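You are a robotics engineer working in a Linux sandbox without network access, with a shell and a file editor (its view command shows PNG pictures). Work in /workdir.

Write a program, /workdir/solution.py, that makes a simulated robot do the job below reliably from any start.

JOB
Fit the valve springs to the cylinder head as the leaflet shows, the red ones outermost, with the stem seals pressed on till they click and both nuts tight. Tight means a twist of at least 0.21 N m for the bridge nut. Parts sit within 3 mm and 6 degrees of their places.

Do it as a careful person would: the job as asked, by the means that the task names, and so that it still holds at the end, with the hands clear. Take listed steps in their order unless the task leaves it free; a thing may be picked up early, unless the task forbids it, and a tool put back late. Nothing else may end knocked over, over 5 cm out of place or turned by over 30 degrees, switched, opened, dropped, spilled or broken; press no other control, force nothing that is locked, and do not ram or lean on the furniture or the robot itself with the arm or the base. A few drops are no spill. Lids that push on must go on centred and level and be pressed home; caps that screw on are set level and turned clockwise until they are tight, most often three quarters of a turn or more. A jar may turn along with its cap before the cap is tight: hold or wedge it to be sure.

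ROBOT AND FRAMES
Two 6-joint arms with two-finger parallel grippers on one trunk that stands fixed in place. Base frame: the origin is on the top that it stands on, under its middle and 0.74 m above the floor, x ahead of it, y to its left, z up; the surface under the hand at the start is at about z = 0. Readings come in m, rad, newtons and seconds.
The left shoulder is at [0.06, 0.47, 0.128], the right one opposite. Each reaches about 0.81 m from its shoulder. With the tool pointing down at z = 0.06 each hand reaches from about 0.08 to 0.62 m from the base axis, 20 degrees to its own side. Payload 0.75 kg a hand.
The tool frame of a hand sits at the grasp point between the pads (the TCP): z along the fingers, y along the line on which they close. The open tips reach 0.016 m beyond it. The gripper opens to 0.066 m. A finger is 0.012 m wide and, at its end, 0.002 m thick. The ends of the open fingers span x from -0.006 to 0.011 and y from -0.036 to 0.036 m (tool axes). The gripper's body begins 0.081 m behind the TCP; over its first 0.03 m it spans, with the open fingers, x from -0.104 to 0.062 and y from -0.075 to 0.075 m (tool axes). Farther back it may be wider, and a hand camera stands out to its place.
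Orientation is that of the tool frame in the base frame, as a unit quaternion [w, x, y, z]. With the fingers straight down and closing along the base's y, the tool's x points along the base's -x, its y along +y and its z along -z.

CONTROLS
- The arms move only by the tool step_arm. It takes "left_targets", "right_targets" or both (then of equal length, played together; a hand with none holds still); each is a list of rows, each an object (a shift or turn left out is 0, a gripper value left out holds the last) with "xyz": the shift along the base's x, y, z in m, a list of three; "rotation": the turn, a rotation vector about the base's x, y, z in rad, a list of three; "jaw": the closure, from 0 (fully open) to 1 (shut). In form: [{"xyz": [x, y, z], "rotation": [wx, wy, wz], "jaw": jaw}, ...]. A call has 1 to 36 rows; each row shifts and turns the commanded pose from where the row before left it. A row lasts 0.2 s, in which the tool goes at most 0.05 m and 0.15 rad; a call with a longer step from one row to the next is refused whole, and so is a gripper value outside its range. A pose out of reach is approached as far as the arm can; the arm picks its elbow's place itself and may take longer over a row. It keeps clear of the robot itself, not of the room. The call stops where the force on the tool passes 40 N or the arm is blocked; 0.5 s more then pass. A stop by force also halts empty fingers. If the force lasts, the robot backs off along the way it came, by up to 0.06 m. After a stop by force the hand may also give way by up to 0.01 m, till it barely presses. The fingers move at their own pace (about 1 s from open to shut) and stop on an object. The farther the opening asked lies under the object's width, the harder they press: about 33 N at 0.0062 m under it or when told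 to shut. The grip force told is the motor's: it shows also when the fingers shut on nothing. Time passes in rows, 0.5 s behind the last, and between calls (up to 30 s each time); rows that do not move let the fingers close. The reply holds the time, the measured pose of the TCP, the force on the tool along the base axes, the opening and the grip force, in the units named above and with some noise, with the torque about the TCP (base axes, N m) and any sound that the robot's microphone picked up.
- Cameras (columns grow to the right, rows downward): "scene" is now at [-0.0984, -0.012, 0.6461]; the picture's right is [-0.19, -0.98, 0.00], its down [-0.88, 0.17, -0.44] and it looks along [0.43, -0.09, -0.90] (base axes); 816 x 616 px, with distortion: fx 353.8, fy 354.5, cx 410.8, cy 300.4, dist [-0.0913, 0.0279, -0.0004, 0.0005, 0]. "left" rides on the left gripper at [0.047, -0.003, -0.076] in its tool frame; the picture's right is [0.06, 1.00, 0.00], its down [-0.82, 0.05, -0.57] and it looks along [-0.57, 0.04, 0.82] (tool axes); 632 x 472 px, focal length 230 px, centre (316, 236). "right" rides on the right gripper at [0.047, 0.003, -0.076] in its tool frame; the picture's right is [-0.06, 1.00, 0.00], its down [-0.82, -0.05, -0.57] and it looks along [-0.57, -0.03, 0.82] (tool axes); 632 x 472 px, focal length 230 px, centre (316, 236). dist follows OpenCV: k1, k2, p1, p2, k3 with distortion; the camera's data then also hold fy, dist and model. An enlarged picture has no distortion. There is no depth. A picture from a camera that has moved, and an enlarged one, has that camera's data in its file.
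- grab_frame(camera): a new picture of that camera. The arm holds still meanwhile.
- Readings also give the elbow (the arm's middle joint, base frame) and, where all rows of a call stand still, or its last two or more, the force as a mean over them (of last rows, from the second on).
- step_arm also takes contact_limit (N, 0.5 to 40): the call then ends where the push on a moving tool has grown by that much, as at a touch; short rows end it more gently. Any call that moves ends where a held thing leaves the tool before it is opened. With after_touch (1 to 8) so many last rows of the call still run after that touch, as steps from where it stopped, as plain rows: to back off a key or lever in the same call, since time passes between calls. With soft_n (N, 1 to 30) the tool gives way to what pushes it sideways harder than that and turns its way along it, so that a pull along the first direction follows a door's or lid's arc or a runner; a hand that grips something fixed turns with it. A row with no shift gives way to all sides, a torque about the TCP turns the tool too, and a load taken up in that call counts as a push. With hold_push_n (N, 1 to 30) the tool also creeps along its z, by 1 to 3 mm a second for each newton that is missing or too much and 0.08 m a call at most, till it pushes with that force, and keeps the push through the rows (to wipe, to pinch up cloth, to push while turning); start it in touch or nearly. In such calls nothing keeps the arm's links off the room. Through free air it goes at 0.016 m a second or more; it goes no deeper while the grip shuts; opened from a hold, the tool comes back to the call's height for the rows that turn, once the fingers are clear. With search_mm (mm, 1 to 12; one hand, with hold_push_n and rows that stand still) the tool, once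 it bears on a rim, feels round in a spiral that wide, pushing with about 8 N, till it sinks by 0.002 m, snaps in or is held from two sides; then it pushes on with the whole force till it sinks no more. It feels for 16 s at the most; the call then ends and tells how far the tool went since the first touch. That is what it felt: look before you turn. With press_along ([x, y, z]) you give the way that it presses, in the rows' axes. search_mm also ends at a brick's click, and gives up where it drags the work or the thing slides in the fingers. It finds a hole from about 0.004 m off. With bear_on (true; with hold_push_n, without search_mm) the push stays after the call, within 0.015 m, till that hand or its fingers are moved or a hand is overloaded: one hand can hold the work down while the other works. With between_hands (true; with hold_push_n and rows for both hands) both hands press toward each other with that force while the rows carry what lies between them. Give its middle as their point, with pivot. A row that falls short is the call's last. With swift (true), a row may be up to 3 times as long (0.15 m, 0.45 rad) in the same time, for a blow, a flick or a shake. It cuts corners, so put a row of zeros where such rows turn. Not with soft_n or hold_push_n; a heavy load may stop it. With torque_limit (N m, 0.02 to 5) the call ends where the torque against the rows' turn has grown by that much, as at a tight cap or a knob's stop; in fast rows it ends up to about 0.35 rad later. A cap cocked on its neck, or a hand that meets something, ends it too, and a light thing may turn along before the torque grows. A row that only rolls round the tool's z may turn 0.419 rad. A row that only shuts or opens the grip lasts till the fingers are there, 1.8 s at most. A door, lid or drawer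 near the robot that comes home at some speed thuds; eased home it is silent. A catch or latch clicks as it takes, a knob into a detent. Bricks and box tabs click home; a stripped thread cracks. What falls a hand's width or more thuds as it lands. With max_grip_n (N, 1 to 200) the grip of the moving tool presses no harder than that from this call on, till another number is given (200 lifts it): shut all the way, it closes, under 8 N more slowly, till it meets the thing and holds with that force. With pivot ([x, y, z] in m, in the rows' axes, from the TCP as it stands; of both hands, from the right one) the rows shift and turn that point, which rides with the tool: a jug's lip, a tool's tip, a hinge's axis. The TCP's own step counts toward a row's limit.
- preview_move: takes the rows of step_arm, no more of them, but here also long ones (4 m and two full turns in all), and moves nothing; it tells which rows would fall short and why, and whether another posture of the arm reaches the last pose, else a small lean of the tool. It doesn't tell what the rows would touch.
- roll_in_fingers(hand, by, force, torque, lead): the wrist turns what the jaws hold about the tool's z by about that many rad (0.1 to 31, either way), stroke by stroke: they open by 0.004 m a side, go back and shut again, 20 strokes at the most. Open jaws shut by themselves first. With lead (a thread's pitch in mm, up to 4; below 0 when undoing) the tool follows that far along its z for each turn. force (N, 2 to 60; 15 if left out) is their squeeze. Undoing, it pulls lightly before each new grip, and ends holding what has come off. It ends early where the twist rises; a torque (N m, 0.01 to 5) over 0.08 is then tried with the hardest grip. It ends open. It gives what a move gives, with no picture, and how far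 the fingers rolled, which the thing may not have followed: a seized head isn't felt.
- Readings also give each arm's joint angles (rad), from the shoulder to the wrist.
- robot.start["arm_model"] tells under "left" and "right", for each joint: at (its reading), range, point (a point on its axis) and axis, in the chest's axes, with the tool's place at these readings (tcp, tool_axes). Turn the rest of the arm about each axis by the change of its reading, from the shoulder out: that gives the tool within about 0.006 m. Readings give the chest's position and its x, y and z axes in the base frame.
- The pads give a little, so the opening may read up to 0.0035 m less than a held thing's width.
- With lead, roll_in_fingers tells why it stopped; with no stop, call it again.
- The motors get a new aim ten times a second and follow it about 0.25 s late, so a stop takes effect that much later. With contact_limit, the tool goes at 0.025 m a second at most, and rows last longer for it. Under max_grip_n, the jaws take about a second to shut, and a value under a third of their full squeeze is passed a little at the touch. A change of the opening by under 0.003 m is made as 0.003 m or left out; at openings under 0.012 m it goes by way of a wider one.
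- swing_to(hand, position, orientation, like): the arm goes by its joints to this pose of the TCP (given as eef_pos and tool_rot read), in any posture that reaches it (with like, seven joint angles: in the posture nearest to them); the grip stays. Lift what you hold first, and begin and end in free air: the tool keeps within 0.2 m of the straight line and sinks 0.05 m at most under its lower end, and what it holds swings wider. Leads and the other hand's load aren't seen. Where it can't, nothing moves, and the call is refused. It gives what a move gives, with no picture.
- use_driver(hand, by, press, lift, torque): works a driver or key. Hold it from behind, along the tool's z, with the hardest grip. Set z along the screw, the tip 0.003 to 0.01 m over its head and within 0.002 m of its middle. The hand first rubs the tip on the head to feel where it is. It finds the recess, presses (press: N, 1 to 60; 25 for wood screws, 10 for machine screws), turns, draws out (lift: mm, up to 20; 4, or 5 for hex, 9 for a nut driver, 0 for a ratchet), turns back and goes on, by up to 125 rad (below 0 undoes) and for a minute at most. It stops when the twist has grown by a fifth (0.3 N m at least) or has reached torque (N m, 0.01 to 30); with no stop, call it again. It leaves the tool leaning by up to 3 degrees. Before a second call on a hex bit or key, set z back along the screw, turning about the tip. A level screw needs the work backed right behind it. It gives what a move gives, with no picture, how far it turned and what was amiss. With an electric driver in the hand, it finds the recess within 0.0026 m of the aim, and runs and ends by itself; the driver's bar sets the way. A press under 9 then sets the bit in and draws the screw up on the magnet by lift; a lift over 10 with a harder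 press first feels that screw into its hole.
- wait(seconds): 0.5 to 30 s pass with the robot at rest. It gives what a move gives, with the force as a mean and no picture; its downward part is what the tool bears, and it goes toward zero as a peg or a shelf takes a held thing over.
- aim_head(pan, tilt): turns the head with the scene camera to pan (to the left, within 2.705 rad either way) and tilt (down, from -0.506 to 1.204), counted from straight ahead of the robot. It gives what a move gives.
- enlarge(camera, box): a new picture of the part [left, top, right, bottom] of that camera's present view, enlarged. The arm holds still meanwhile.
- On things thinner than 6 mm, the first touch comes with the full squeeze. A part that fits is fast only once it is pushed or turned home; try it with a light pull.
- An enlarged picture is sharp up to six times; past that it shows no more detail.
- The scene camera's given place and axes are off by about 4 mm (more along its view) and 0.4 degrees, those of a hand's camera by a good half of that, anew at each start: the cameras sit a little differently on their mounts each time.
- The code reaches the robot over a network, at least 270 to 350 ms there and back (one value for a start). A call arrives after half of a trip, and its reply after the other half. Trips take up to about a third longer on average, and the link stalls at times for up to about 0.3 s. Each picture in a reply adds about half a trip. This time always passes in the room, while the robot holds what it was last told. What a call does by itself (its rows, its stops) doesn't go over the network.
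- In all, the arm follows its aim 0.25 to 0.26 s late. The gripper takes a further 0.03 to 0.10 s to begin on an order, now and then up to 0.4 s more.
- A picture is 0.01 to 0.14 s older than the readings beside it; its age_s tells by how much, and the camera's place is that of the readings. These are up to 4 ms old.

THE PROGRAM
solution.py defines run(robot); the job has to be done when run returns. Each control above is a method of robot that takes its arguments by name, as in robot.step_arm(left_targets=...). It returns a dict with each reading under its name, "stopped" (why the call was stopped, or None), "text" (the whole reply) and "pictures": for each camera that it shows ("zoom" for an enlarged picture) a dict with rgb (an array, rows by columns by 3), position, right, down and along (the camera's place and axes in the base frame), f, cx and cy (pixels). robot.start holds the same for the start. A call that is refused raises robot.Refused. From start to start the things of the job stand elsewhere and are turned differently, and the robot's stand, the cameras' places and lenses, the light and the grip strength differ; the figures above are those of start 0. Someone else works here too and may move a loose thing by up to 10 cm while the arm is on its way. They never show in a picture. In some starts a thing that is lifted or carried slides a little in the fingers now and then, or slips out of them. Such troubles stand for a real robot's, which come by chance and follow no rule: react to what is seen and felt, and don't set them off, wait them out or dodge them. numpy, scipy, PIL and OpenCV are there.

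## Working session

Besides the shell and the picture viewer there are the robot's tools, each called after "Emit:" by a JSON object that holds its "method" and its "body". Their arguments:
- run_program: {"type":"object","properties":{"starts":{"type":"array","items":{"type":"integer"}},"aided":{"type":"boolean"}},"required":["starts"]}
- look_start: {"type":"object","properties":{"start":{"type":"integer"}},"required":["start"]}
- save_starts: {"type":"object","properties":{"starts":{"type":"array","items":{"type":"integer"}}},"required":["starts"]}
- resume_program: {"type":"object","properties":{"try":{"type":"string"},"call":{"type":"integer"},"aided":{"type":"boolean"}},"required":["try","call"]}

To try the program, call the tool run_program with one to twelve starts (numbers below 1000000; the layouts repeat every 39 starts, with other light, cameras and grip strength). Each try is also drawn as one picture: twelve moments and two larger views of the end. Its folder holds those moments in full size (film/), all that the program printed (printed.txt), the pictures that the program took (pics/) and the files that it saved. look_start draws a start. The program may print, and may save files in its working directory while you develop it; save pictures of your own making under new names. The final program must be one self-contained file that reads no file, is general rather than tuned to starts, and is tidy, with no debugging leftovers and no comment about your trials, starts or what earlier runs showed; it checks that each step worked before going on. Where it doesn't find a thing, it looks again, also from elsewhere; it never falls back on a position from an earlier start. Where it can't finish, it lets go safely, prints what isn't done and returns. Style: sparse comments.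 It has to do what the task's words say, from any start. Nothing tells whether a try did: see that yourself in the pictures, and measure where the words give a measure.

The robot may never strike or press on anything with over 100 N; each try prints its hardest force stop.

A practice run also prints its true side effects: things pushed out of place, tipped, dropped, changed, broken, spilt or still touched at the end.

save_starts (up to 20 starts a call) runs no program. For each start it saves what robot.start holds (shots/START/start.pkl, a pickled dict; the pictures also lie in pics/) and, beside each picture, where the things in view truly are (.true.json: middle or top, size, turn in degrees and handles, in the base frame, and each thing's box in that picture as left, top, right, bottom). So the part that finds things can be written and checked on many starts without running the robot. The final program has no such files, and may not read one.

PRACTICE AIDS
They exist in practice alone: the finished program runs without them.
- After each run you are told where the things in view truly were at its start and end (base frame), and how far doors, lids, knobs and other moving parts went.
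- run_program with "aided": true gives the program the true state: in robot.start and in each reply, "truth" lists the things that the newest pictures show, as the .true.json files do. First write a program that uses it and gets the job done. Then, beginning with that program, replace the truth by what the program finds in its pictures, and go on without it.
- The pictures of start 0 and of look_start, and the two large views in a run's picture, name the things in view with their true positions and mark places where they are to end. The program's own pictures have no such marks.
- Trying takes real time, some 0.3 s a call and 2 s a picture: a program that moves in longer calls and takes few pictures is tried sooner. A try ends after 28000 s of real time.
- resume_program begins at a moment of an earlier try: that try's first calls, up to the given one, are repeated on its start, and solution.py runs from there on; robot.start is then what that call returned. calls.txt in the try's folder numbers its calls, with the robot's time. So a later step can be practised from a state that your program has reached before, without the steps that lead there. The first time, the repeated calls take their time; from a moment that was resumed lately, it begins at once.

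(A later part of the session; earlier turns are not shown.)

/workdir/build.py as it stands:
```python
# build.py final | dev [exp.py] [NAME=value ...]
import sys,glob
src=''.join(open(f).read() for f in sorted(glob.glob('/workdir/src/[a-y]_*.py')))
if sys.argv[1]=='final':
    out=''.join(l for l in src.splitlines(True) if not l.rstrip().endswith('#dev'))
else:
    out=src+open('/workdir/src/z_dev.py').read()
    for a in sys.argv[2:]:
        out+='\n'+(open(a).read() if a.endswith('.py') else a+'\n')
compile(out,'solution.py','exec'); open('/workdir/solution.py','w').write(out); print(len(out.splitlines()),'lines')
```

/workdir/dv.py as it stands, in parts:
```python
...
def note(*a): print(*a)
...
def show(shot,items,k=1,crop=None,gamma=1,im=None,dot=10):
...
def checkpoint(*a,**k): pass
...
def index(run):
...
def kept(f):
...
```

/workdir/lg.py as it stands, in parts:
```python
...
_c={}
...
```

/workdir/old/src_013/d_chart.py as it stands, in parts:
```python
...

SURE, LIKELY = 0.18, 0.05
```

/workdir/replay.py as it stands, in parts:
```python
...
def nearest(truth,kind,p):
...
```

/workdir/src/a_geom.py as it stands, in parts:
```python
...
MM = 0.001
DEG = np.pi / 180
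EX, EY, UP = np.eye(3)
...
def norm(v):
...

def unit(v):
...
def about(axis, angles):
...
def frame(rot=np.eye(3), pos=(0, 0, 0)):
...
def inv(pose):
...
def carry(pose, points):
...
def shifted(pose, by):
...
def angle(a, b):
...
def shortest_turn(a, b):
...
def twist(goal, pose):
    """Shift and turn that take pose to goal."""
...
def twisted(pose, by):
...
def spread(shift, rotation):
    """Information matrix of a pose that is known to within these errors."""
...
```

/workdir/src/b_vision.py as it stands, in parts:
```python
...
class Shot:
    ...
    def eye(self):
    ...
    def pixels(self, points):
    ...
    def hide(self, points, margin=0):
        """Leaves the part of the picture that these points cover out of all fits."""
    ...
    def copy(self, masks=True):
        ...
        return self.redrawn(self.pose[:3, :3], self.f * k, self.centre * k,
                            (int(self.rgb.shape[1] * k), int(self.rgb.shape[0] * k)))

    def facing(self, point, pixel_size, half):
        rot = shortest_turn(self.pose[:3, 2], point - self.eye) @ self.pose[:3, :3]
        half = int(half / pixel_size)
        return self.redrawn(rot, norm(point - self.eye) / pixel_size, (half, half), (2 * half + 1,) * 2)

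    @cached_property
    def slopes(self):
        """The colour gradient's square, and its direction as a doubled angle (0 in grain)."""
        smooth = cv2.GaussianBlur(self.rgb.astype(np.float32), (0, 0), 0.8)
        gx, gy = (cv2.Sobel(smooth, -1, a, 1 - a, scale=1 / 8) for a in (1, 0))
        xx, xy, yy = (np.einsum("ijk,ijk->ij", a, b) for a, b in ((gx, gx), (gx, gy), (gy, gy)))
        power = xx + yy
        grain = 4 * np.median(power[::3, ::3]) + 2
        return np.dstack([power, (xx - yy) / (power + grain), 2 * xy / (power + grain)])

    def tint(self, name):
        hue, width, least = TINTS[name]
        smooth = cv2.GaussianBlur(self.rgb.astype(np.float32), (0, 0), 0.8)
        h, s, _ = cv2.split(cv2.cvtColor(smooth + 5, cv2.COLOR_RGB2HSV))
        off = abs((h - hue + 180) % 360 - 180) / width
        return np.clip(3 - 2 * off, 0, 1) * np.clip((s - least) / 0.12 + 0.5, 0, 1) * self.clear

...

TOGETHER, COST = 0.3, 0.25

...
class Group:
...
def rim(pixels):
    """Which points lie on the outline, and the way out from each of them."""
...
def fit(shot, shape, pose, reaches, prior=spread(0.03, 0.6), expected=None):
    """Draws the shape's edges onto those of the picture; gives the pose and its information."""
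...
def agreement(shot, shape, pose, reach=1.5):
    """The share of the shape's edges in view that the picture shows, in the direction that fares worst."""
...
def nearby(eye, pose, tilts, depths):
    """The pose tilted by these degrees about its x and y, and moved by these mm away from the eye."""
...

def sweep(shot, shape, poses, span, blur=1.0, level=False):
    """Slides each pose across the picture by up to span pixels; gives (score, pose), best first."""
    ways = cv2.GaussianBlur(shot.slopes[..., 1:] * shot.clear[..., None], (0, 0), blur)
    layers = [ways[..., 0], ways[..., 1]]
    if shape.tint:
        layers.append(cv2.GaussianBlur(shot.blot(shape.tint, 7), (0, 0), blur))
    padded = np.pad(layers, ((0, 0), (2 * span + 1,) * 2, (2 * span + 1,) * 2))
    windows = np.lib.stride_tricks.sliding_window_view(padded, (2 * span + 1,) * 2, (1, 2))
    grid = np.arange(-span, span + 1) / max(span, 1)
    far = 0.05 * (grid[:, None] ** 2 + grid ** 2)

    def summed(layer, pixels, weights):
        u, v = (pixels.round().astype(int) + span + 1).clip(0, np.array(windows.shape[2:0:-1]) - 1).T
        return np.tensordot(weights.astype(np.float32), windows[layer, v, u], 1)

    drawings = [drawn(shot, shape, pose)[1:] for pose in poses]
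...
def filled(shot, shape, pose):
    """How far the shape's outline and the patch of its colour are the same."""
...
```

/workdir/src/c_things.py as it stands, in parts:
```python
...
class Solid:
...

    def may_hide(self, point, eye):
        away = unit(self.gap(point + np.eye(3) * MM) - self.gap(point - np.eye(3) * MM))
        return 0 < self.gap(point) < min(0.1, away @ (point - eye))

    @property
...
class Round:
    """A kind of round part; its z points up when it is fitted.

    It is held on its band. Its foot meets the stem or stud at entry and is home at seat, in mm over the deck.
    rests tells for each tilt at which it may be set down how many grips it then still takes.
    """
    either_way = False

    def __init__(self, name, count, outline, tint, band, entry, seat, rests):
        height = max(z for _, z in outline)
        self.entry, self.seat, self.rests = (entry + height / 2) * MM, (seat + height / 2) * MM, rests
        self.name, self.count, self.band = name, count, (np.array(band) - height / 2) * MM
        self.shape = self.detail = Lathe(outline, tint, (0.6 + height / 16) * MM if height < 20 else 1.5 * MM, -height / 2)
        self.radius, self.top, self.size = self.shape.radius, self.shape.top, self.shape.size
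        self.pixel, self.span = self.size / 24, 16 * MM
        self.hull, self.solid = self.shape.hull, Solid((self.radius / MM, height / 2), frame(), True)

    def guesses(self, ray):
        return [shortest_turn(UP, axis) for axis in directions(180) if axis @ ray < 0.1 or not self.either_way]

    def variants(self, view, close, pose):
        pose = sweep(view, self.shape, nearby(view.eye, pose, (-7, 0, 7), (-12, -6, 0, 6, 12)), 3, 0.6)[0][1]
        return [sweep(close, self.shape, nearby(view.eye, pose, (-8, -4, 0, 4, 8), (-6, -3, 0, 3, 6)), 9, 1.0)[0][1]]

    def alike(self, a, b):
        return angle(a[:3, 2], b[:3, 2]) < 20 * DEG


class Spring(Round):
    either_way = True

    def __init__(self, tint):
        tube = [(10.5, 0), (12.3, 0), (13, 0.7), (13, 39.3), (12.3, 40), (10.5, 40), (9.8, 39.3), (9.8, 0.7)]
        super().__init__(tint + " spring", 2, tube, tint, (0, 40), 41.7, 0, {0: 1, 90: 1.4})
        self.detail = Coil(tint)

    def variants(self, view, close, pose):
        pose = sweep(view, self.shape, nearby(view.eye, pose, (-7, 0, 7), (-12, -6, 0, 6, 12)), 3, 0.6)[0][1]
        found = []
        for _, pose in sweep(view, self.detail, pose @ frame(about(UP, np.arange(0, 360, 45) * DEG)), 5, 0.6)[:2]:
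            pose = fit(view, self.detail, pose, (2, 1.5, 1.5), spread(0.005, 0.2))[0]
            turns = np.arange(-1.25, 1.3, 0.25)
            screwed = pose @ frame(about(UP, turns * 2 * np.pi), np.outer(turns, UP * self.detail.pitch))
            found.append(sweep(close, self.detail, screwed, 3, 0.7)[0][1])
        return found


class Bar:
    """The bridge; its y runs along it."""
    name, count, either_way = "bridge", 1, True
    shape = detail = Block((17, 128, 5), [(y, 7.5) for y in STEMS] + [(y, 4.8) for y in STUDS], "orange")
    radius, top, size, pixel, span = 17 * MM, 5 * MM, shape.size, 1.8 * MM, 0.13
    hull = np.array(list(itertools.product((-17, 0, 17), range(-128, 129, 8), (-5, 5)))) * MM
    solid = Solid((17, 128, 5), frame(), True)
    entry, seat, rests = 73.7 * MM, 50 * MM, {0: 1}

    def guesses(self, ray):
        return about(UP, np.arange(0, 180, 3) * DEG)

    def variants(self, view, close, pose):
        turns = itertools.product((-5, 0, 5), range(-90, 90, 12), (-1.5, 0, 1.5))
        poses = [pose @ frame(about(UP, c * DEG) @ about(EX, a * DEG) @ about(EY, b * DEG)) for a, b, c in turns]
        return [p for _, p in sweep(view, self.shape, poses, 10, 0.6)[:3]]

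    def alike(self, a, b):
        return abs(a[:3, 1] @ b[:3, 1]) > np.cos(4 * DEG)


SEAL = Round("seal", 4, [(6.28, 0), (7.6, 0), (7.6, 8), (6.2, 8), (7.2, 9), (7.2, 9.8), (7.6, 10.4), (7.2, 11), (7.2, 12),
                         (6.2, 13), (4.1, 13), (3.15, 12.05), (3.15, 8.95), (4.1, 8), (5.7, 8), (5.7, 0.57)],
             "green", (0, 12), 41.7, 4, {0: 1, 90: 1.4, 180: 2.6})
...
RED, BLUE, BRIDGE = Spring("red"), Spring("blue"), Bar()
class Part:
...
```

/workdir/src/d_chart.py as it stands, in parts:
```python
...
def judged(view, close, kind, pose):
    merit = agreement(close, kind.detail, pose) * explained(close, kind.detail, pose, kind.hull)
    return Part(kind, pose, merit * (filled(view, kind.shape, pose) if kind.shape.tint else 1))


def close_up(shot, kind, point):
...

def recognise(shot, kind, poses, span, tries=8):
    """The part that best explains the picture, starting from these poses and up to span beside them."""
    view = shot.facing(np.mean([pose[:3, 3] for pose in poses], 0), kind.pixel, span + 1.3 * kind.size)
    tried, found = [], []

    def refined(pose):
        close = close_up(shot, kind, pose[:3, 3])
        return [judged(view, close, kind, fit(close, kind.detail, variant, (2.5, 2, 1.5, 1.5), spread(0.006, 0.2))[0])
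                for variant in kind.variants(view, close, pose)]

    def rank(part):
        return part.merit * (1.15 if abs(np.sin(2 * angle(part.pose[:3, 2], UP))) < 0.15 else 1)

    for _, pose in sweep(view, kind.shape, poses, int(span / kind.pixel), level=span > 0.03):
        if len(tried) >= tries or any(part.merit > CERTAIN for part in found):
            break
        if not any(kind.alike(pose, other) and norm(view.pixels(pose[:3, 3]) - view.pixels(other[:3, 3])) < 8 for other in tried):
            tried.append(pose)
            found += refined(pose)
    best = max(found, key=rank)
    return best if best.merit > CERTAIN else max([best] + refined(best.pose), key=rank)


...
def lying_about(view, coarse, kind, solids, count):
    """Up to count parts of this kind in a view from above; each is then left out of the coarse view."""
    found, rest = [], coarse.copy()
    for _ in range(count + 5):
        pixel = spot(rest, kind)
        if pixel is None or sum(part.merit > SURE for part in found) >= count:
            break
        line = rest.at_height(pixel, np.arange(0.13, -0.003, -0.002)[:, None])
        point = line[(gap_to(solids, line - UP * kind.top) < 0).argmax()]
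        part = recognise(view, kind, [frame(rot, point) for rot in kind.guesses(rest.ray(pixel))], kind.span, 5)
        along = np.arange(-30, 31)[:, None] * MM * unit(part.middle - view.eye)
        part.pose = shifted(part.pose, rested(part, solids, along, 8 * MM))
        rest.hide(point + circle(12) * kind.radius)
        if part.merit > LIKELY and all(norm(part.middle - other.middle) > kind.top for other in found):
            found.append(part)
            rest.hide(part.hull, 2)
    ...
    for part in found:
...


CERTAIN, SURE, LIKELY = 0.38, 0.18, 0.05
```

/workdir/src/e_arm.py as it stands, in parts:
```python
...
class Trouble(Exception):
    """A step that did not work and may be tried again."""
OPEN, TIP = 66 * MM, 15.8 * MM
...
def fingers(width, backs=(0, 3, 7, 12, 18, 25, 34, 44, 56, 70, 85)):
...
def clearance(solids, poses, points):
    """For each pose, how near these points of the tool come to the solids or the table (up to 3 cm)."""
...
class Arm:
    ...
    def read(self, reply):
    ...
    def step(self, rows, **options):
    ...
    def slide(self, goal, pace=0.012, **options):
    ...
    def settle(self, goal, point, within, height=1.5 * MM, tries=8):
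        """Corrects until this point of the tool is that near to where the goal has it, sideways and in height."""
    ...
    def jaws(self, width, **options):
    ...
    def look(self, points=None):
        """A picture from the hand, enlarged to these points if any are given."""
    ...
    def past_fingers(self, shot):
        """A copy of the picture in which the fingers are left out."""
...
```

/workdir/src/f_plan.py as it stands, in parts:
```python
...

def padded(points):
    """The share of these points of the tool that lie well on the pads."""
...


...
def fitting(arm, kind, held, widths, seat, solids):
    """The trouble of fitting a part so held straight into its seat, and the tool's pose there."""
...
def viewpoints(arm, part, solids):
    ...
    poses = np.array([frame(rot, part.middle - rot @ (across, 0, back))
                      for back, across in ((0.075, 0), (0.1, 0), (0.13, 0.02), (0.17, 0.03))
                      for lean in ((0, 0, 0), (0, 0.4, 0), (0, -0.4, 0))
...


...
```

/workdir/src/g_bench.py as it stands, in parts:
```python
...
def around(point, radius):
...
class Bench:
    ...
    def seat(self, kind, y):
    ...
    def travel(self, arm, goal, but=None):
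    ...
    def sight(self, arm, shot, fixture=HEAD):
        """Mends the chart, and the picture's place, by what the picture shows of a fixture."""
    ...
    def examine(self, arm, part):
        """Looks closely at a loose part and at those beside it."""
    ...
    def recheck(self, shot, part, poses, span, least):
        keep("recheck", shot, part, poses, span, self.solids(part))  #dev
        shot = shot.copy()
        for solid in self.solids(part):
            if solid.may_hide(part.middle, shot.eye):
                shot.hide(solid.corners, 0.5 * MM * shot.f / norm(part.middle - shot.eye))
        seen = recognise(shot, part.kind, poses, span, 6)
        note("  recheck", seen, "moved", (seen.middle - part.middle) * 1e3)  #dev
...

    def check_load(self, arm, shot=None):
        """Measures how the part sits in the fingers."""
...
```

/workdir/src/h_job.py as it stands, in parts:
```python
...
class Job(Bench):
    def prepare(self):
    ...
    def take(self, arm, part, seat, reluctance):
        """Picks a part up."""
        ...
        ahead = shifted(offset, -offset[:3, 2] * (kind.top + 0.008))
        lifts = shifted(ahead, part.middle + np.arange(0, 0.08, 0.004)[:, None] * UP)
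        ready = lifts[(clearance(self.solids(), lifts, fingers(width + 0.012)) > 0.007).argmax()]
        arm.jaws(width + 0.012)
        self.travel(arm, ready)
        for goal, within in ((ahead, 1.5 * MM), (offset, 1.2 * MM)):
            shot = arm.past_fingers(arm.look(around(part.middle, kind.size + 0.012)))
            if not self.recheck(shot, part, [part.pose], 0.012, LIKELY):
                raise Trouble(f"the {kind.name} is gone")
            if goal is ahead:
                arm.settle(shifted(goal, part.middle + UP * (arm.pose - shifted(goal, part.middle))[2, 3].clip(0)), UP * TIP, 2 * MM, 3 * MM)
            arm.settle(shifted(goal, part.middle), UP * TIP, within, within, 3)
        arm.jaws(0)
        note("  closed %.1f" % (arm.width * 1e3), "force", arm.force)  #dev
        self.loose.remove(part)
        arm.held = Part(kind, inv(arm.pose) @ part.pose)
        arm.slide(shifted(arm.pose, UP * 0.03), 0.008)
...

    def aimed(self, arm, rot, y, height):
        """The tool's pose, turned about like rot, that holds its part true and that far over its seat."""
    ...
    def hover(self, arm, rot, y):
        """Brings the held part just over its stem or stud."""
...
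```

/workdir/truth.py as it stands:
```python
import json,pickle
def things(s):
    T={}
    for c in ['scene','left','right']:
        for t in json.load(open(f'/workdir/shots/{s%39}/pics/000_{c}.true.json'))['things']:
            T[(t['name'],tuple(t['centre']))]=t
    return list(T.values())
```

View /workdir/tmp/m.png

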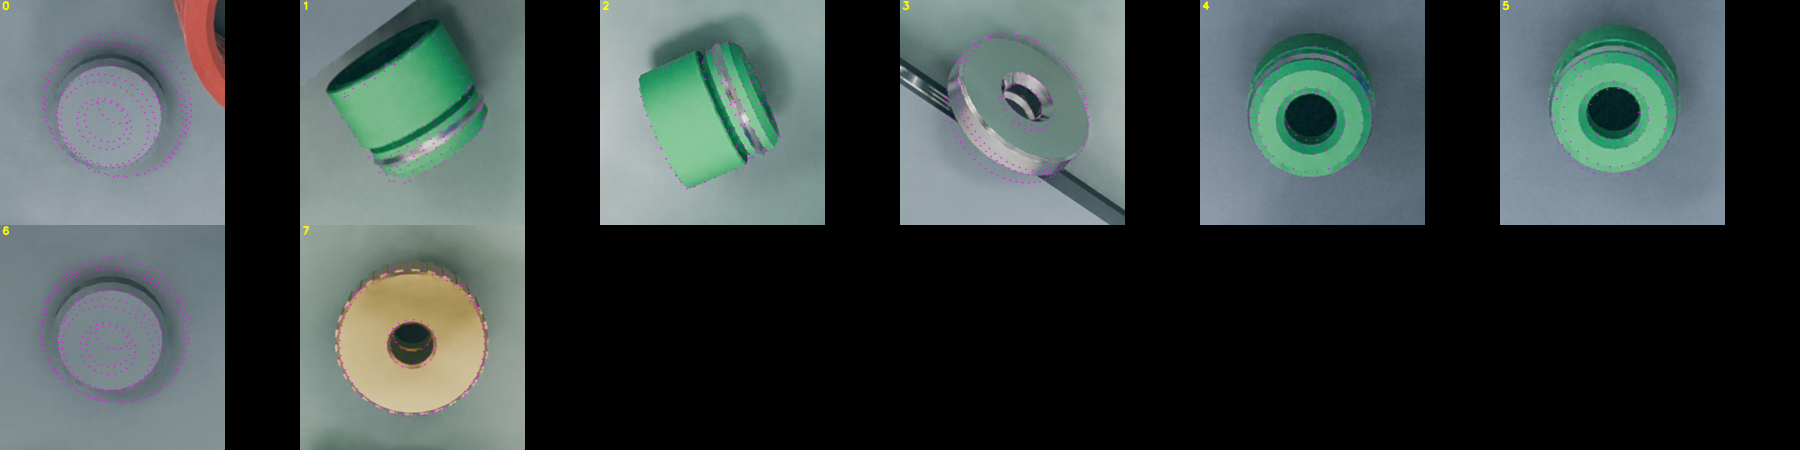

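```bash
cd /workdir && cat > tmp/t8.py <<'EOF'
from dv import *
from replay import nearest
for f in sys.argv[1:]:
    shot,truth,part,poses,span,solids=kept(glob.glob(f'runs/{f}*recheck.pkl')[0]); kind=part.kind
    for so in solids:
        if so.may_hide(part.middle,shot.eye): shot.hide(so.corners,4)
    view = shot.facing(np.mean([pose[:3, 3] for pose in poses], 0), kind.pixel, span + 1.3 * kind.size); print(f,part,nearest(truth,kind,part.middle)['centre'],view.clear.mean())
    tried=[]
    for sc,pose in sweep(view,kind.shape,poses,int(span/kind.pixel)):
        if any(kind.alike(pose,o) for o in tried): continue
        tried.append(pose); close=close_up(shot,kind,pose[:3,3]); v=kind.variants(view,close,pose)[0]
        p=judged(view,close,kind,fit(close,kind.detail,v,(2.5,2,1.5,1.5),spread(.006,.2))[0]); print('  %.2f t%.0f'%(sc,angle(pose[:3,2],UP)/DEG),'t%.0f'%(angle(v[:3,2],UP)/DEG),p,'%.2f'%agreement(close,kind.detail,p.pose))
        if len(tried)>7: break
EOF
./py tmp/t8.py 013_start13/keep/0050_060 013_start30/keep/0057_054 013_start31/keep/0047_046
```

```text
013_start13/keep/0050_060 seal 0.07 [417.4 159.8 6.2] t36 [0.412, 0.159, 0.007] 0.610061314496755
  1.52 t83 t83 seal 0.06 [417.4 157.8 -4.2] t84 0.10
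  1.09 t141 t146 seal 0.05 [412.3 160.7 12.0] t147 0.17
  1.07 t21 t14 seal 0.04 [412.6 160.4 11.8] t13 0.13
  1.07 t1 t10 seal 0.05 [413.3 160.1 9.0] t9 0.14
  1.05 t167 t164 seal 0.04 [414.0 159.4 7.2] t163 0.11
  1.05 t131 t124 seal 0.06 [416.3 157.6 -4.1] t125 0.17
  1.03 t105 t109 seal 0.04 [419.0 155.8 -10.5] t110 0.14
  1.02 t163 t159 seal 0.04 [419.8 156.7 -13.1] t156 0.11
013_start30/keep/0057_054 retainer 0.39 [232.4 -306.8 11.8] t66 [0.228, -0.307, 0.012] 0.8599286056795781
  0.19 t24 t30 retainer 0.06 [229.0 -307.1 20.3] t32 0.18
  0.19 t136 t142 retainer 0.05 [232.0 -305.3 12.8] t143 0.12
  0.19 t47 t48 retainer 0.10 [235.2 -306.1 12.5] t52 0.26
  0.19 t162 t163 retainer 0.06 [231.7 -305.5 11.2] t165 0.13
  0.16 t19 t15 retainer 0.04 [235.1 -305.6 13.6] t21 0.12
  0.15 t151 t154 retainer 0.05 [233.7 -306.8 13.3] t154 0.11
  0.15 t72 t72 retainer 0.02 [239.9 -278.8 3.1] t73 0.05
  0.15 t55 t53 retainer 0.10 [230.8 -305.1 9.2] t53 0.22
013_start31/keep/0047_046 seal 0.12 [319.6 194.2 21.5] t10 [0.318, 0.196, 0.021] 0.9053748789845458
  1.79 t6 t15 seal 0.18 [322.2 191.9 11.9] t14 0.33
  1.78 t156 t162 seal 0.12 [323.1 191.7 9.0] t162 0.26
  1.56 t29 t18 seal 0.14 [322.5 192.1 12.2] t24 0.29
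  1.46 t180 t168 seal 0.05 [321.5 192.0 7.1] t169 0.17
  1.44 t19 t5 seal 0.20 [320.2 193.8 16.1] t6 0.38
  1.21 t28 t14 seal 0.06 [322.0 192.2 8.5] t16 0.18
  1.21 t157 t164 seal 0.05 [321.6 192.3 6.7] t162 0.18
  1.17 t152 t165 seal 0.12 [323.1 190.7 6.8] t163 0.26
```

```bash
cd /workdir && python3 - <<'EOF'
p='src/b_vision.py'; s=open(p).read()
s=s.replace('def sweep(shot, shape, poses, span, blur=1.0, level=False):','def sweep(shot, shape, poses, span, blur=1.0, level=False, colour=1.5):')
s=s.replace('''    layers = [ways[..., 0], ways[..., 1]]
    if shape.tint:''','''    layers = [ways[..., 0], ways[..., 1]]
    if shape.tint and colour:''')
s=s.replace('''        if shape.tint:
            outer, out = rim(pixels)
            score += summed(2, np.r_[pixels[outer] - 2 * out, pixels[outer] + 2 * out], np.repeat((1.5, -1.5), len(out))) / len(out)
''','''        if shape.tint and colour:
            outer, out = rim(pixels)
            beside = np.r_[pixels[outer] - 2 * out, pixels[outer] + 2 * out]
            score += summed(2, beside, np.repeat((colour, -colour), len(out)) / len(out))
''')
open(p,'w').write(s)
p='src/c_things.py'; s=open(p).read()
s=s.replace('''    def may_hide(self, point, eye):
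        away = unit(self.gap(point + np.eye(3) * MM) - self.gap(point - np.eye(3) * MM))
        return 0 < self.gap(point) < min(0.1, away @ (point - eye))
''','''    def may_hide(self, part, eye):
        """Whether it lies on the eye's side of a plane that parts it from the part."""
        gap = self.gap(part.middle)
        away = unit(self.gap(part.middle + np.eye(3) * MM) - self.gap(part.middle - np.eye(3) * MM))
        return ((part.middle - part.hull) @ away).max() - 2 * MM < gap < min(0.1, away @ (part.middle - eye))
''')
s=s.replace('''        pose = sweep(view, self.shape, nearby(view.eye, pose, (-7, 0, 7), (-12, -6, 0, 6, 12)), 3, 0.6)[0][1]
        return [sweep(close, self.shape, nearby(view.eye, pose, (-8, -4, 0, 4, 8), (-6, -3, 0, 3, 6)), 9, 1.0)[0][1]]
''','''        pose = sweep(view, self.shape, nearby(view.eye, pose, (-7, 0, 7), (-12, -6, 0, 6, 12)), 3, 0.6, colour=0.3)[0][1]
        poses = nearby(view.eye, pose, (-8, -4, 0, 4, 8), (-6, -3, 0, 3, 6))
        return [sweep(close, self.shape, poses, 9, colour=0)[0][1]]
''')
s=s.replace("sweep(close, self.detail, screwed, 3, 0.7)","sweep(close, self.detail, screwed, 3, colour=0)")
s=s.replace("    either_way = False\n","    either_way, certain = False, 0.38\n").replace("class Spring(Round):\n    either_way = True\n","class Spring(Round):\n    either_way, certain = True, 0.26\n").replace('name, count, either_way = "bridge", 1, True','name, count, either_way, certain = "bridge", 1, True, 0.38')
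open(p,'w').write(s)
p='src/d_chart.py'; s=open(p).read()
s=s.replace("def recognise(shot, kind, poses, span, tries=8):","def recognise(shot, kind, poses, span, solids, tries):")
s=s.replace('''        close = close_up(shot, kind, pose[:3, 3])
        return [judged''','''        close, part = close_up(shot, kind, pose[:3, 3]), Part(kind, pose)
        for solid in solids:
            if solid.may_hide(part, shot.eye):
                close.hide(solid.corners, 2)
        return [judged''')
s=s.replace('''    tried, found = [], []

    def refined''','''    solids = [solid for solid in solids if solid.gap(poses[0][:3, 3]) < 0.08]
    tried, found = [], []

    def refined''')
s=s.replace("part.merit > CERTAIN","part.merit > kind.certain").replace("best.merit > CERTAIN","best.merit > kind.certain").replace("CERTAIN, SURE, LIKELY = 0.38, 0.18, 0.05","SURE, LIKELY = 0.18, 0.05")
s=s.replace("kind.span, 5)","kind.span, solids, 4)")
s=s.replace("(filled(view, kind.shape, pose) if","(filled(view, kind.shape, pose) ** FILL if")+"FILL = 1\n"
open(p,'w').write(s)
p='src/g_bench.py'; s=open(p).read()
a=s.index("        shot = shot.copy()\n        for solid in self.solids(part)"); b=s.index("        seen = recognise")
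s=s[:a]+s[b:].replace("poses, span, 6)","poses, span, self.solids(part), 8)")
open(p,'w').write(s)
EOF
time ./py replay.py 013; ./py tmp/surv.py 1 2 3 4 6 7 10 11 | cut -c1-420
```

```text
0 013/13/0044_046 retainer 0.09 [376.0 246.7 -3.4] t161 true t 31 err [ 25.  466.7 -11.4] f876 BAD
1 013/30/0044_037 seal 0.18 [196.3 229.9 6.7] t93 true t 90 err [-0.7 -0.1 -0.3] f1007 
2 013/30/0057_054 retainer 0.10 [235.2 -306.1 12.5] t52 true t 65 err [7.2 0.9 0.5] f833 BAD
3 013/4/0050_048 retainer 0.10 [393.7 261.5 -4.4] t168 true t 60 err [-59.3 391.5 -15.4] f875 BAD
seal 24 merit min 0.18 med 0.44 err [0.8 0.1 0.3] [1.4 1.4 0.6] tilt 0.7 max 3.1 0.5s
red spring 12 merit min 0.25 med 0.34 err [ 0.9 -0.1 -0.4] [1.1 1.5 0.8] tilt 0.3 max 0.6 1.0s
blue spring 12 merit min 0.21 med 0.33 err [ 1.6 -0.6 -0.5] [1.4 1.7 0.8] tilt 0.3 max 0.9 1.3s
retainer 21 merit min 0.33 med 0.42 err [1.6 0.3 1. ] [4.2 2.3 0.6] tilt 0.5 max 0.7 0.5s
nut 12 merit min 0.20 med 0.40 err [ 2.9  0.7 -0.1] [5.3 1.8 0.7] tilt 0.4 max 1.3 0.7s

 1 brid 1.3s 0.39  | red  2.7s 0.27 0.18  | blue 1.3s 0.33 0.32  | seal 3.1s 0.35 0.32 0.24 0.23  | nut 1.7s 0.36 0.35  | reta 1.7s 0.44 0.42 0.41 0.39  | 
 2 brid 2.4s 0.24  | red  4.0s 0.20 0.16  | blue 2.6s 0.26 0.25  | seal 3.0s 0.25 0.24 0.24 0.22  | nut 1.6s 0.43 0.36  | reta 1.2s 0.44 0.44 0.44 0.39  | 
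 3 brid 1.3s 0.50  | red  2.7s 0.35 0.24  | blue 2.8s 0.27 0.22  | seal 3.1s 0.26 0.24 0.22 0.19  | nut 1.4s 0.38 0.38  | reta 1.1s 0.47 0.45 0.43 0.41  | 
 4 brid 2.5s 0.52  | red  2.5s 0.27 0.10  (0.10  4mm +3z 90!68) | blue 2.6s 0.27 0.25  | seal 3.3s 0.34 0.34 0.33 0.31  | nut 1.2s 0.39 0.37  | reta 4.1s 0.44 0.42 0.25 0.11  (0.11 335mm +2z 32!50) | 
 6 brid 1.2s 0.48  | red  1.2s 0.32 0.30  | blue 1.6s 0.34 0.32  | seal 2.8s 0.37 0.35 0.33 0.27  | nut 1.2s 0.39 0.36  | reta 2.2s 0.46 0.45 0.43 0.40  | 
 7 brid 1.3s 0.43  | red  2.6s 0.32 0.17  | blue 3.4s 0.22 0.18  (0.18  3mm +3z 0!24) | seal 2.7s 0.19 0.19 0.18 0.07  (0.07  4mm +1z 92!134) | nut 1.4s 0.35 0.35  | reta 1.2s 0.45 0.43 0.42 0.42  | 
 10 brid 1.2s 0.47  | red  3.4s 0.24 0.13  (0.13  7mm +4z 66!30) | blue 2.4s 0.31 0.17  | seal 2.6s 0.37 0.36 0.32 0.23  | nut 1.1s 0.40 0.30  | reta 1.0s 0.46 0.45 0.44 0.42  | 
 11 brid 1.1s 0.51  | red  2.6s 0.32 0.23  | blue 1.3s 0.36 0.32  | seal 2.8s 0.38 0.31 0.30 0.30  | nut 1.1s 0.39 0.39  | reta 3.7s 0.51 0.47 0.43 0.11  (0.11 298mm +3z 0!49) | 
real	0m34.260s
user	1m2.657s
sys	0m0.256s
```

```bash
cd /workdir && python3 - <<'EOF'
p='src/d_chart.py'; s=open(p).read()
s=s.replace('''    for _, pose in sweep(view, kind.shape, poses, int(span / kind.pixel), level=span > 0.03):
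''','''    for _, pose in itertools.chain.from_iterable(
            sweep(view, kind.shape, some, int(span / kind.pixel), level=span > 0.03) for some in (poses[:1], poses)):
''')
s=s.replace(" ** FILL if"," if").replace("FILL = 1\n","")
open(p,'w').write(s)
p='src/f_plan.py'; s=open(p).read()
s=s.replace("for back, across in ((0.075, 0), (0.1, 0), (0.13, 0.02), (0.17, 0.03))","for back, across in ((0.06, -0.03), (0.085, -0.035), (0.12, -0.03), (0.17, 0))")
open(p,'w').write(s)
EOF
./py replay.py 013 | head -5; cat > tmp/t9.py <<'EOF'
from dv import *
shot,truth,part,poses,span,solids=kept(glob.glob('runs/013_start30/keep/0057_054*')[0]); kind=part.kind
view = shot.facing(part.middle, kind.pixel, span + 1.3 * kind.size)
r=sweep(view,kind.shape,poses[:1],int(span/kind.pixel))[0]; print(r[0])
a=show(view,[(kind.shape,poses[0]),(kind.shape,r[1])],5,dot=20); b=cv2.resize((norm(view.slopes[...,1:])*255).astype('u1'),a.shape[1::-1])
cv2.imwrite('tmp/m.png',np.hstack([a,np.dstack([b]*3)]))
EOF
./py tmp/t9.py
```

```text
0 013/13/0044_046 retainer 0.10 [376.0 246.7 -3.3] t160 true t 31 err [ 25.  466.7 -11.3] f876 BAD
1 013/30/0044_037 seal 0.18 [196.3 229.9 6.7] t93 true t 90 err [-0.7 -0.1 -0.3] f1007 
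2 013/4/0050_048 retainer 0.10 [393.7 261.5 -4.4] t167 true t 60 err [-59.3 391.5 -15.4] f875 BAD
seal 24 merit min 0.18 med 0.44 err [0.8 0.1 0.4] [1.4 1.4 0.6] tilt 0.8 max 3.1 0.5s
red spring 12 merit min 0.25 med 0.34 err [ 0.9 -0.1 -0.3] [1.1 1.5 0.7] tilt 0.3 max 0.6 1.0s
0.20065006541443978
```

View /workdir/tmp/m.png

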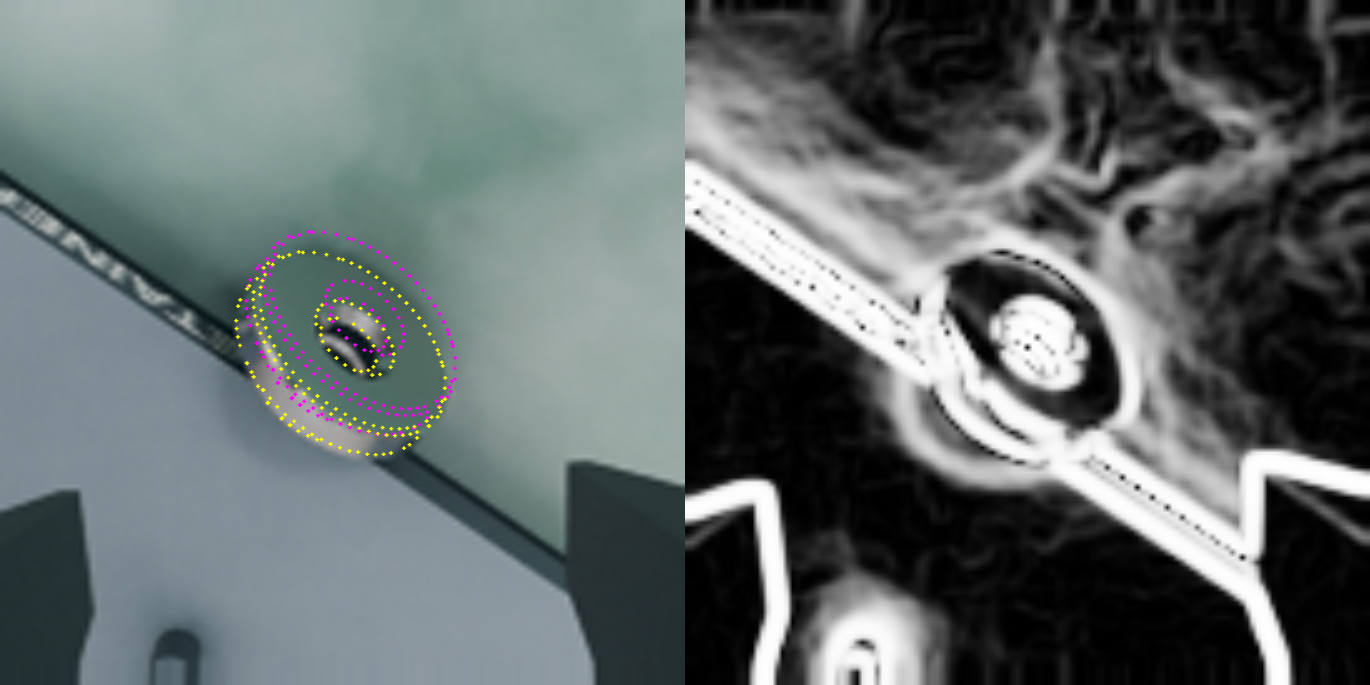

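```bash
cd /workdir && python3 - <<'EOF'
p='src/b_vision.py'; s=open(p).read()
s=s.replace('''    ways = cv2.GaussianBlur(shot.slopes[..., 1:] * shot.clear[..., None], (0, 0), blur)
''','''    ways = cv2.GaussianBlur(shot.ridges * shot.clear[..., None], (0, 0), blur)
''')
s=s.replace('''    def tint(self, name):''','''    @cached_property
    def ridges(self):
        """The gradient's direction where it is steeper than round about."""
        power = self.slopes[..., 0]
        return self.slopes[..., 1:] * (power / (cv2.GaussianBlur(power, (0, 0), 2) + 1) - 0.6).clip(0, 1.3)[..., None]

    def tint(self, name):''')
s=s.replace("TOGETHER, COST = 0.3, 0.25","TOGETHER, COST = 0.3, 0.15")
open(p,'w').write(s)
EOF
./py tmp/t9.py; ./py tmp/t8.py 013_start30/keep/0057_054 | head -4; ./py replay.py 013; ./py tmp/surv.py 1 2 3 4 6 7 10 11 | cut -c1-420
```

```text
0.16686275817383522
0 013/13/0044_046 retainer 0.11 [376.5 245.5 -2.7] t138 true t 31 err [ 25.5 465.5 -10.7] f876 BAD
1 013/2/0032_009 blue spring 0.17 [292.2 372.0 15.5] t93 true t 90 err [5.2 0.  2.5] f665 
2 013/30/0044_037 seal 0.21 [195.6 230.8 11.5] t93 true t 90 err [-1.4  0.8  4.5] f1007 BAD
3 013/4/0050_048 retainer 0.12 [394.2 260.4 -2.7] t146 true t 60 err [-58.8 390.4 -13.7] f875 BAD
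seal 23 merit min 0.19 med 0.44 err [0.9 0.1 0.4] [1.4 1.4 0.6] tilt 0.7 max 1.0 0.4s
red spring 12 merit min 0.25 med 0.34 err [ 1.  -0.1 -0.6] [1.1 1.6 0.8] tilt 0.3 max 0.7 1.1s
blue spring 12 merit min 0.17 med 0.35 err [ 1.6 -0.6 -0.4] [1.4 1.7 1. ] tilt 0.5 max 2.7 0.9s
retainer 22 merit min 0.32 med 0.40 err [1.9 0.3 1. ] [4.3 2.3 0.6] tilt 0.5 max 0.8 0.5s
nut 12 merit min 0.22 med 0.39 err [ 2.9  0.7 -0.2] [5.3 1.8 0.5] tilt 0.3 max 0.5 0.5s

 1 brid 1.3s 0.39  | red  2.4s 0.35 0.16  | blue 1.2s 0.31 0.30  | seal 2.9s 0.35 0.32 0.23 0.23  | nut 1.6s 0.36 0.35  | reta 1.8s 0.42 0.42 0.42 0.38  | 
 2 brid 2.2s 0.24  (0.24 12mm +3z 41) | red  3.3s 0.27 0.24  | blue 2.3s 0.28 0.13  (0.13 11mm +10z 90!39) | seal 2.6s 0.25 0.24 0.24 0.22  | nut 1.2s 0.43 0.37  | reta 1.1s 0.43 0.43 0.43 0.40  | 
 3 brid 1.3s 0.50  | red  2.2s 0.37 0.28  | blue 1.3s 0.30 0.27  | seal 2.5s 0.27 0.25 0.25 0.20  | nut 1.1s 0.39 0.37  | reta 1.1s 0.47 0.45 0.45 0.42  | 
 4 brid 2.2s 0.52  | red  2.5s 0.30 0.07  (0.07  3mm +9z 90!51) | blue 3.7s 0.26 0.10  (0.10  7mm +13z 67) | seal 2.9s 0.37 0.34 0.34 0.32  | nut 1.1s 0.39 0.38  | reta 4.1s 0.44 0.41 0.25 0.11  (0.11 331mm +2z 32!50) | 
 6 brid 1.5s 0.48  | red  1.5s 0.36 0.30  | blue 1.9s 0.32 0.31  | seal 3.0s 0.36 0.35 0.33 0.26  | nut 1.1s 0.39 0.36  | reta 2.0s 0.45 0.44 0.43 0.40  | 
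 7 brid 1.3s 0.44  | red  2.4s 0.33 0.17  | blue 3.6s 0.22 0.19  (0.19  3mm +3z 0!23) | seal 2.6s 0.20 0.19 0.17 0.06  (0.17 14mm +13z 0) | nut 1.4s 0.36 0.34  | reta 1.0s 0.45 0.44 0.43 0.42  | 
 10 brid 1.1s 0.47  | red  3.4s 0.18 0.15  (0.15  6mm +11z 66!43) | blue 2.5s 0.31 0.17  | seal 2.9s 0.37 0.36 0.32 0.23  | nut 1.2s 0.40 0.29  | reta 1.1s 0.46 0.45 0.41 0.41  | 
 11 brid 1.6s 0.51  | red  2.6s 0.33 0.24  | blue 1.3s 0.36 0.35  | seal 2.8s 0.37 0.31 0.30 0.29  | nut 1.1s 0.39 0.39  | reta 3.7s 0.50 0.47 0.43 0.11  (0.11 249mm -2z 0!49) | Traceback (most recent call last):
  File "/workdir/tmp/t8.py", line 6, in <module>
    if so.may_hide(part.middle,shot.eye): shot.hide(so.corners,4)
       ~~~~~~~~~~~^^^^^^^^^^^^^^^^^^^^^^
  File "/workdir/src/c_things.py", line 23, in may_hide
    gap = self.gap(part.middle)
                   ^^^^^^^^^^^
AttributeError: 'numpy.ndarray' object has no attribute 'middle'
```

```bash
cd /workdir && python3 - <<'EOF'
p='src/g_bench.py'; s=open(p).read()
a=s.index("    def check_load(")
s=s[:a]+'''    def check_load(self, arm):
        """Measures how the part sits in the fingers."""
        load, kind = arm.load, arm.held.kind
        shot = arm.past_fingers(arm.look(around(load.middle, kind.size + 0.008)))
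        poses = [twisted(load.pose, np.r_[0 * UP, arm.pose[:3, 1] * a * DEG]) for a in sorted(range(-60, 61, 10), key=abs)]
        if not self.recheck(shot, load, poses, 0.008, LIKELY):
            raise Trouble(f"the {kind.name} is not in the hand")
        arm.held = Part(kind, inv(arm.pose) @ load.pose, load.merit)
        note("  held", arm.held.middle * 1e3, arm.held.pose[:3, 2], "width %.1f" % (arm.width * 1e3))  #dev
'''
open(p,'w').write(s)
p='src/f_plan.py'; s=open(p).read()
s=s.replace('''def padded(points):''','''def centred(kind, held):
    """The pose in the tool that the closing jaws give a part."""
    axis = held[:3, 0 if kind is BRIDGE else 2]
    square = axis * (EY if abs(axis[1]) > 0.7 else 1 - EY)
    return frame(shortest_turn(axis, square) @ held[:3, :3], held[:3, 3] * (1 - EY))


def padded(points):''')
open(p,'w').write(s)
p='src/h_job.py'; s=open(p).read()
a=s.index("        for goal, within in ((ahead"); b=s.index("        arm.jaws(0)")
s=s[:a]+'''        shot = arm.past_fingers(arm.look(around(part.middle, kind.size + 0.012)))
        if not self.recheck(shot, part, [part.pose], 0.012, LIKELY):
            raise Trouble(f"the {kind.name} is gone")
        arm.settle(shifted(ahead, part.middle + lift), UP * TIP, 1.5 * MM, 4 * MM, 3)
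        if lift.any():
            arm.settle(shifted(ahead, part.middle), UP * TIP, 1.5 * MM, 3 * MM, 3)
        arm.settle(shifted(offset, part.middle), UP * TIP, 1 * MM, 0.8 * MM, 3)
        note("  miss", twist(shifted(offset, part.middle), arm.pose) * 1e3)  #dev
'''+s[b:]
s=s.replace('''        lifts = shifted(ahead, part.middle + np.arange(0, 0.08, 0.004)[:, None] * UP)
        ready = lifts[(clearance(self.solids(), lifts, fingers(width + 0.012)) > 0.007).argmax()]
        arm.jaws(width + 0.012)
        self.travel(arm, ready)
''','''        lifts = np.arange(0, 0.08, 0.004)[:, None] * UP
        lift = lifts[(clearance(solids, shifted(ahead, lying.middle + lifts), fingers(width + 0.012)) > 0.007).argmax()]
        arm.jaws(width + 0.012)
        self.travel(arm, shifted(ahead, part.middle + lift))
''')
s=s.replace("arm.held = Part(kind, inv(arm.pose) @ part.pose)","arm.held = Part(kind, centred(kind, inv(arm.pose) @ part.pose))")
open(p,'w').write(s)
EOF
cat > exp/e1.py <<'EOF'
def miss(job, arm, y):
    k = arm.held.kind
    note("MISS foot", (carry(arm.load.pose, -UP * k.top) - job.seat(k, y)[:3, 3] + UP * k.seat) * 1e3, "axis", arm.load.pose[:3, 2])
def experiment(robot):
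    job = Job(robot)
    job.prepare()
    checkpoint(job, "prep")
    arm = job.arms[0]
    part = min((p for p in job.loose if p.kind is SEAL), key=lambda p: angle(p.pose[:3, 2], UP))
    job.examine(arm, part)
    y = 25
    job.take(arm, part, job.seat(SEAL, y), 0)
    checkpoint(job, "took")
    cost, tools = fitting(arm, SEAL, arm.held.pose[None], np.array([arm.width]), job.seat(SEAL, y), job.solids())
    note("fitting", cost); rot = tools[0, :3, :3]
    job.hover(arm, rot, y)
    checkpoint(job, "hover", rot=rot, y=y)
    for foot in (44.7, 36, 28, 16):
        if foot < 44: arm.slide(job.aimed(arm, rot, y, foot * MM + SEAL.top - SEAL.seat), 0.003)
        miss(job, arm, y); job.sight(arm, arm.look()); job.check_load(arm); miss(job, arm, y)
    checkpoint(job, "low", rot=rot, y=y)
    r = arm.step([{}] * 15, hold_push_n=20.0, press_along=[0, 0, -1]); note(r["text"])
    miss(job, arm, y); job.sight(arm, arm.look()); job.check_load(arm); miss(job, arm, y)
    arm.jaws(0.026); arm.slide(shifted(arm.pose, UP * 0.05)); arm.look(around(job.seat(SEAL, y)[:3, 3], 0.03))
EOF
./py build.py dev exp/e1.py
```

```text
1593 lines
```

Emit:
{"method": "run_program", "body": {"starts": [1,6], "aided": true}}

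```text
start 1: the program ran to its end; ended at 118 s after 68 calls; force stops 0; side effects: none; picture: runs/014_start1/film.png
truly, at the start (base frame, m): red valve spring middle [0.426, 0.19, 0.013], turned -90.0 degrees; spring retainer middle [0.478, -0.315, 0.005], turned 137.0 degrees; blue valve spring middle [0.356, 0.183, 0.034], turned -107.0 degrees; spring retainer middle [0.368, -0.219, 0.008], turned -65.0 degrees; blue valve spring middle [0.289, 0.195, 0.034], turned 177.0 degrees; spring retainer middle [0.29, -0.316, 0.019], turned 171.0 degrees; red valve spring middle [0.344, 0.134, 0.034], turned 1.0 degrees; spring retainer middle [0.302, -0.472, 0.019], turned -23.0 degrees; spring bridge middle [0.424, -0.335, 0.019], turned -90.0 degrees; stem seal middle [0.405, 0.145, 0.007], turned -50.0 degrees; stem seal middle [0.33, 0.268, 0.021], turned 100.0 degrees; stem seal middle [0.268, 0.311, 0.007], turned 12.0 degrees; stem seal middle [0.307, 0.101, 0.007], turned -104.0 degrees; bridge nut middle [0.253, -0.504, 0.008], turned -17.0 degrees; bridge nut middle [0.363, -0.441, 0.022], turned 130.0 degrees; twin head middle [0.325, -0.05, 0.071], turned -90.0 degrees
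truly, at the end (base frame, m): red valve spring middle [0.426, 0.19, 0.013], turned -90.0 degrees; spring retainer middle [0.478, -0.315, 0.005], turned 137.0 degrees; blue valve spring middle [0.356, 0.183, 0.034], turned -107.0 degrees; spring retainer middle [0.368, -0.219, 0.008], turned -65.0 degrees; blue valve spring middle [0.289, 0.195, 0.034], turned 177.0 degrees; spring retainer middle [0.29, -0.316, 0.019], turned 171.0 degrees; red valve spring middle [0.344, 0.134, 0.034], turned 1.0 degrees; spring retainer middle [0.302, -0.472, 0.019], turned -23.0 degrees; spring bridge middle [0.424, -0.335, 0.019], turned -90.0 degrees; stem seal middle [0.405, 0.145, 0.007], turned -50.0 degrees; stem seal middle [0.33, 0.268, 0.021], turned 100.0 degrees; stem seal middle [0.325, -0.025, 0.086], turned -49.0 degrees; stem seal middle [0.307, 0.101, 0.007], turned -104.0 degrees; bridge nut middle [0.253, -0.504, 0.008], turned -17.0 degrees; bridge nut middle [0.363, -0.441, 0.022], turned 130.0 degrees; twin head middle [0.325, -0.05, 0.071], turned -90.0 degrees

start 6: the program ran to its end; ended at 120 s after 68 calls; force stops 0; side effects: none; picture: runs/014_start6/film.png
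truly, at the start (base frame, m): red valve spring middle [0.346, 0.12, 0.02], turned 9.0 degrees; spring retainer middle [0.325, -0.34, 0.019], turned 176.0 degrees; blue valve spring middle [0.185, 0.142, 0.013], turned 104.0 degrees; spring retainer middle [0.278, -0.267, 0.019], turned 121.0 degrees; blue valve spring middle [0.313, 0.185, 0.034], turned -11.0 degrees; spring retainer middle [0.265, -0.508, 0.009], turned -134.0 degrees; red valve spring middle [0.191, 0.276, 0.013], turned 93.0 degrees; spring retainer middle [0.23, -0.362, 0.005], turned -47.0 degrees; spring bridge middle [0.415, -0.372, 0.017], turned 84.0 degrees; stem seal middle [0.354, 0.357, 0.007], turned 53.0 degrees; stem seal middle [0.257, 0.201, 0.021], turned 135.0 degrees; stem seal middle [0.359, 0.29, 0.007], turned 114.0 degrees; stem seal middle [0.34, 0.241, 0.021], turned 162.0 degrees; bridge nut middle [0.332, -0.288, 0.022], turned 153.0 degrees; bridge nut middle [0.203, -0.452, 0.008], turned -178.0 degrees; retainer board middle [0.326, -0.358, 0.011], turned -87.0 degrees
truly, at the end (base frame, m): red valve spring middle [0.346, 0.12, 0.02], turned 9.0 degrees; spring retainer middle [0.325, -0.34, 0.019], turned 176.0 degrees; blue valve spring middle [0.185, 0.142, 0.013], turned 104.0 degrees; spring retainer middle [0.278, -0.267, 0.019], turned 121.0 degrees; blue valve spring middle [0.313, 0.185, 0.034], turned -11.0 degrees; spring retainer middle [0.265, -0.508, 0.009], turned -134.0 degrees; red valve spring middle [0.191, 0.276, 0.013], turned 93.0 degrees; spring retainer middle [0.23, -0.362, 0.005], turned -47.0 degrees; spring bridge middle [0.415, -0.372, 0.017], turned 84.0 degrees; stem seal middle [0.354, 0.357, 0.007], turned 53.0 degrees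; stem seal middle [0.257, 0.201, 0.021], turned 135.0 degrees; stem seal middle [0.359, 0.29, 0.007], turned 114.0 degrees; stem seal middle [0.275, -0.025, 0.086], turned 140.0 degrees; bridge nut middle [0.332, -0.288, 0.022], turned 153.0 degrees; bridge nut middle [0.203, -0.452, 0.008], turned -178.0 degrees; twin head middle [0.275, -0.05, 0.071], turned -90.0 degrees
```

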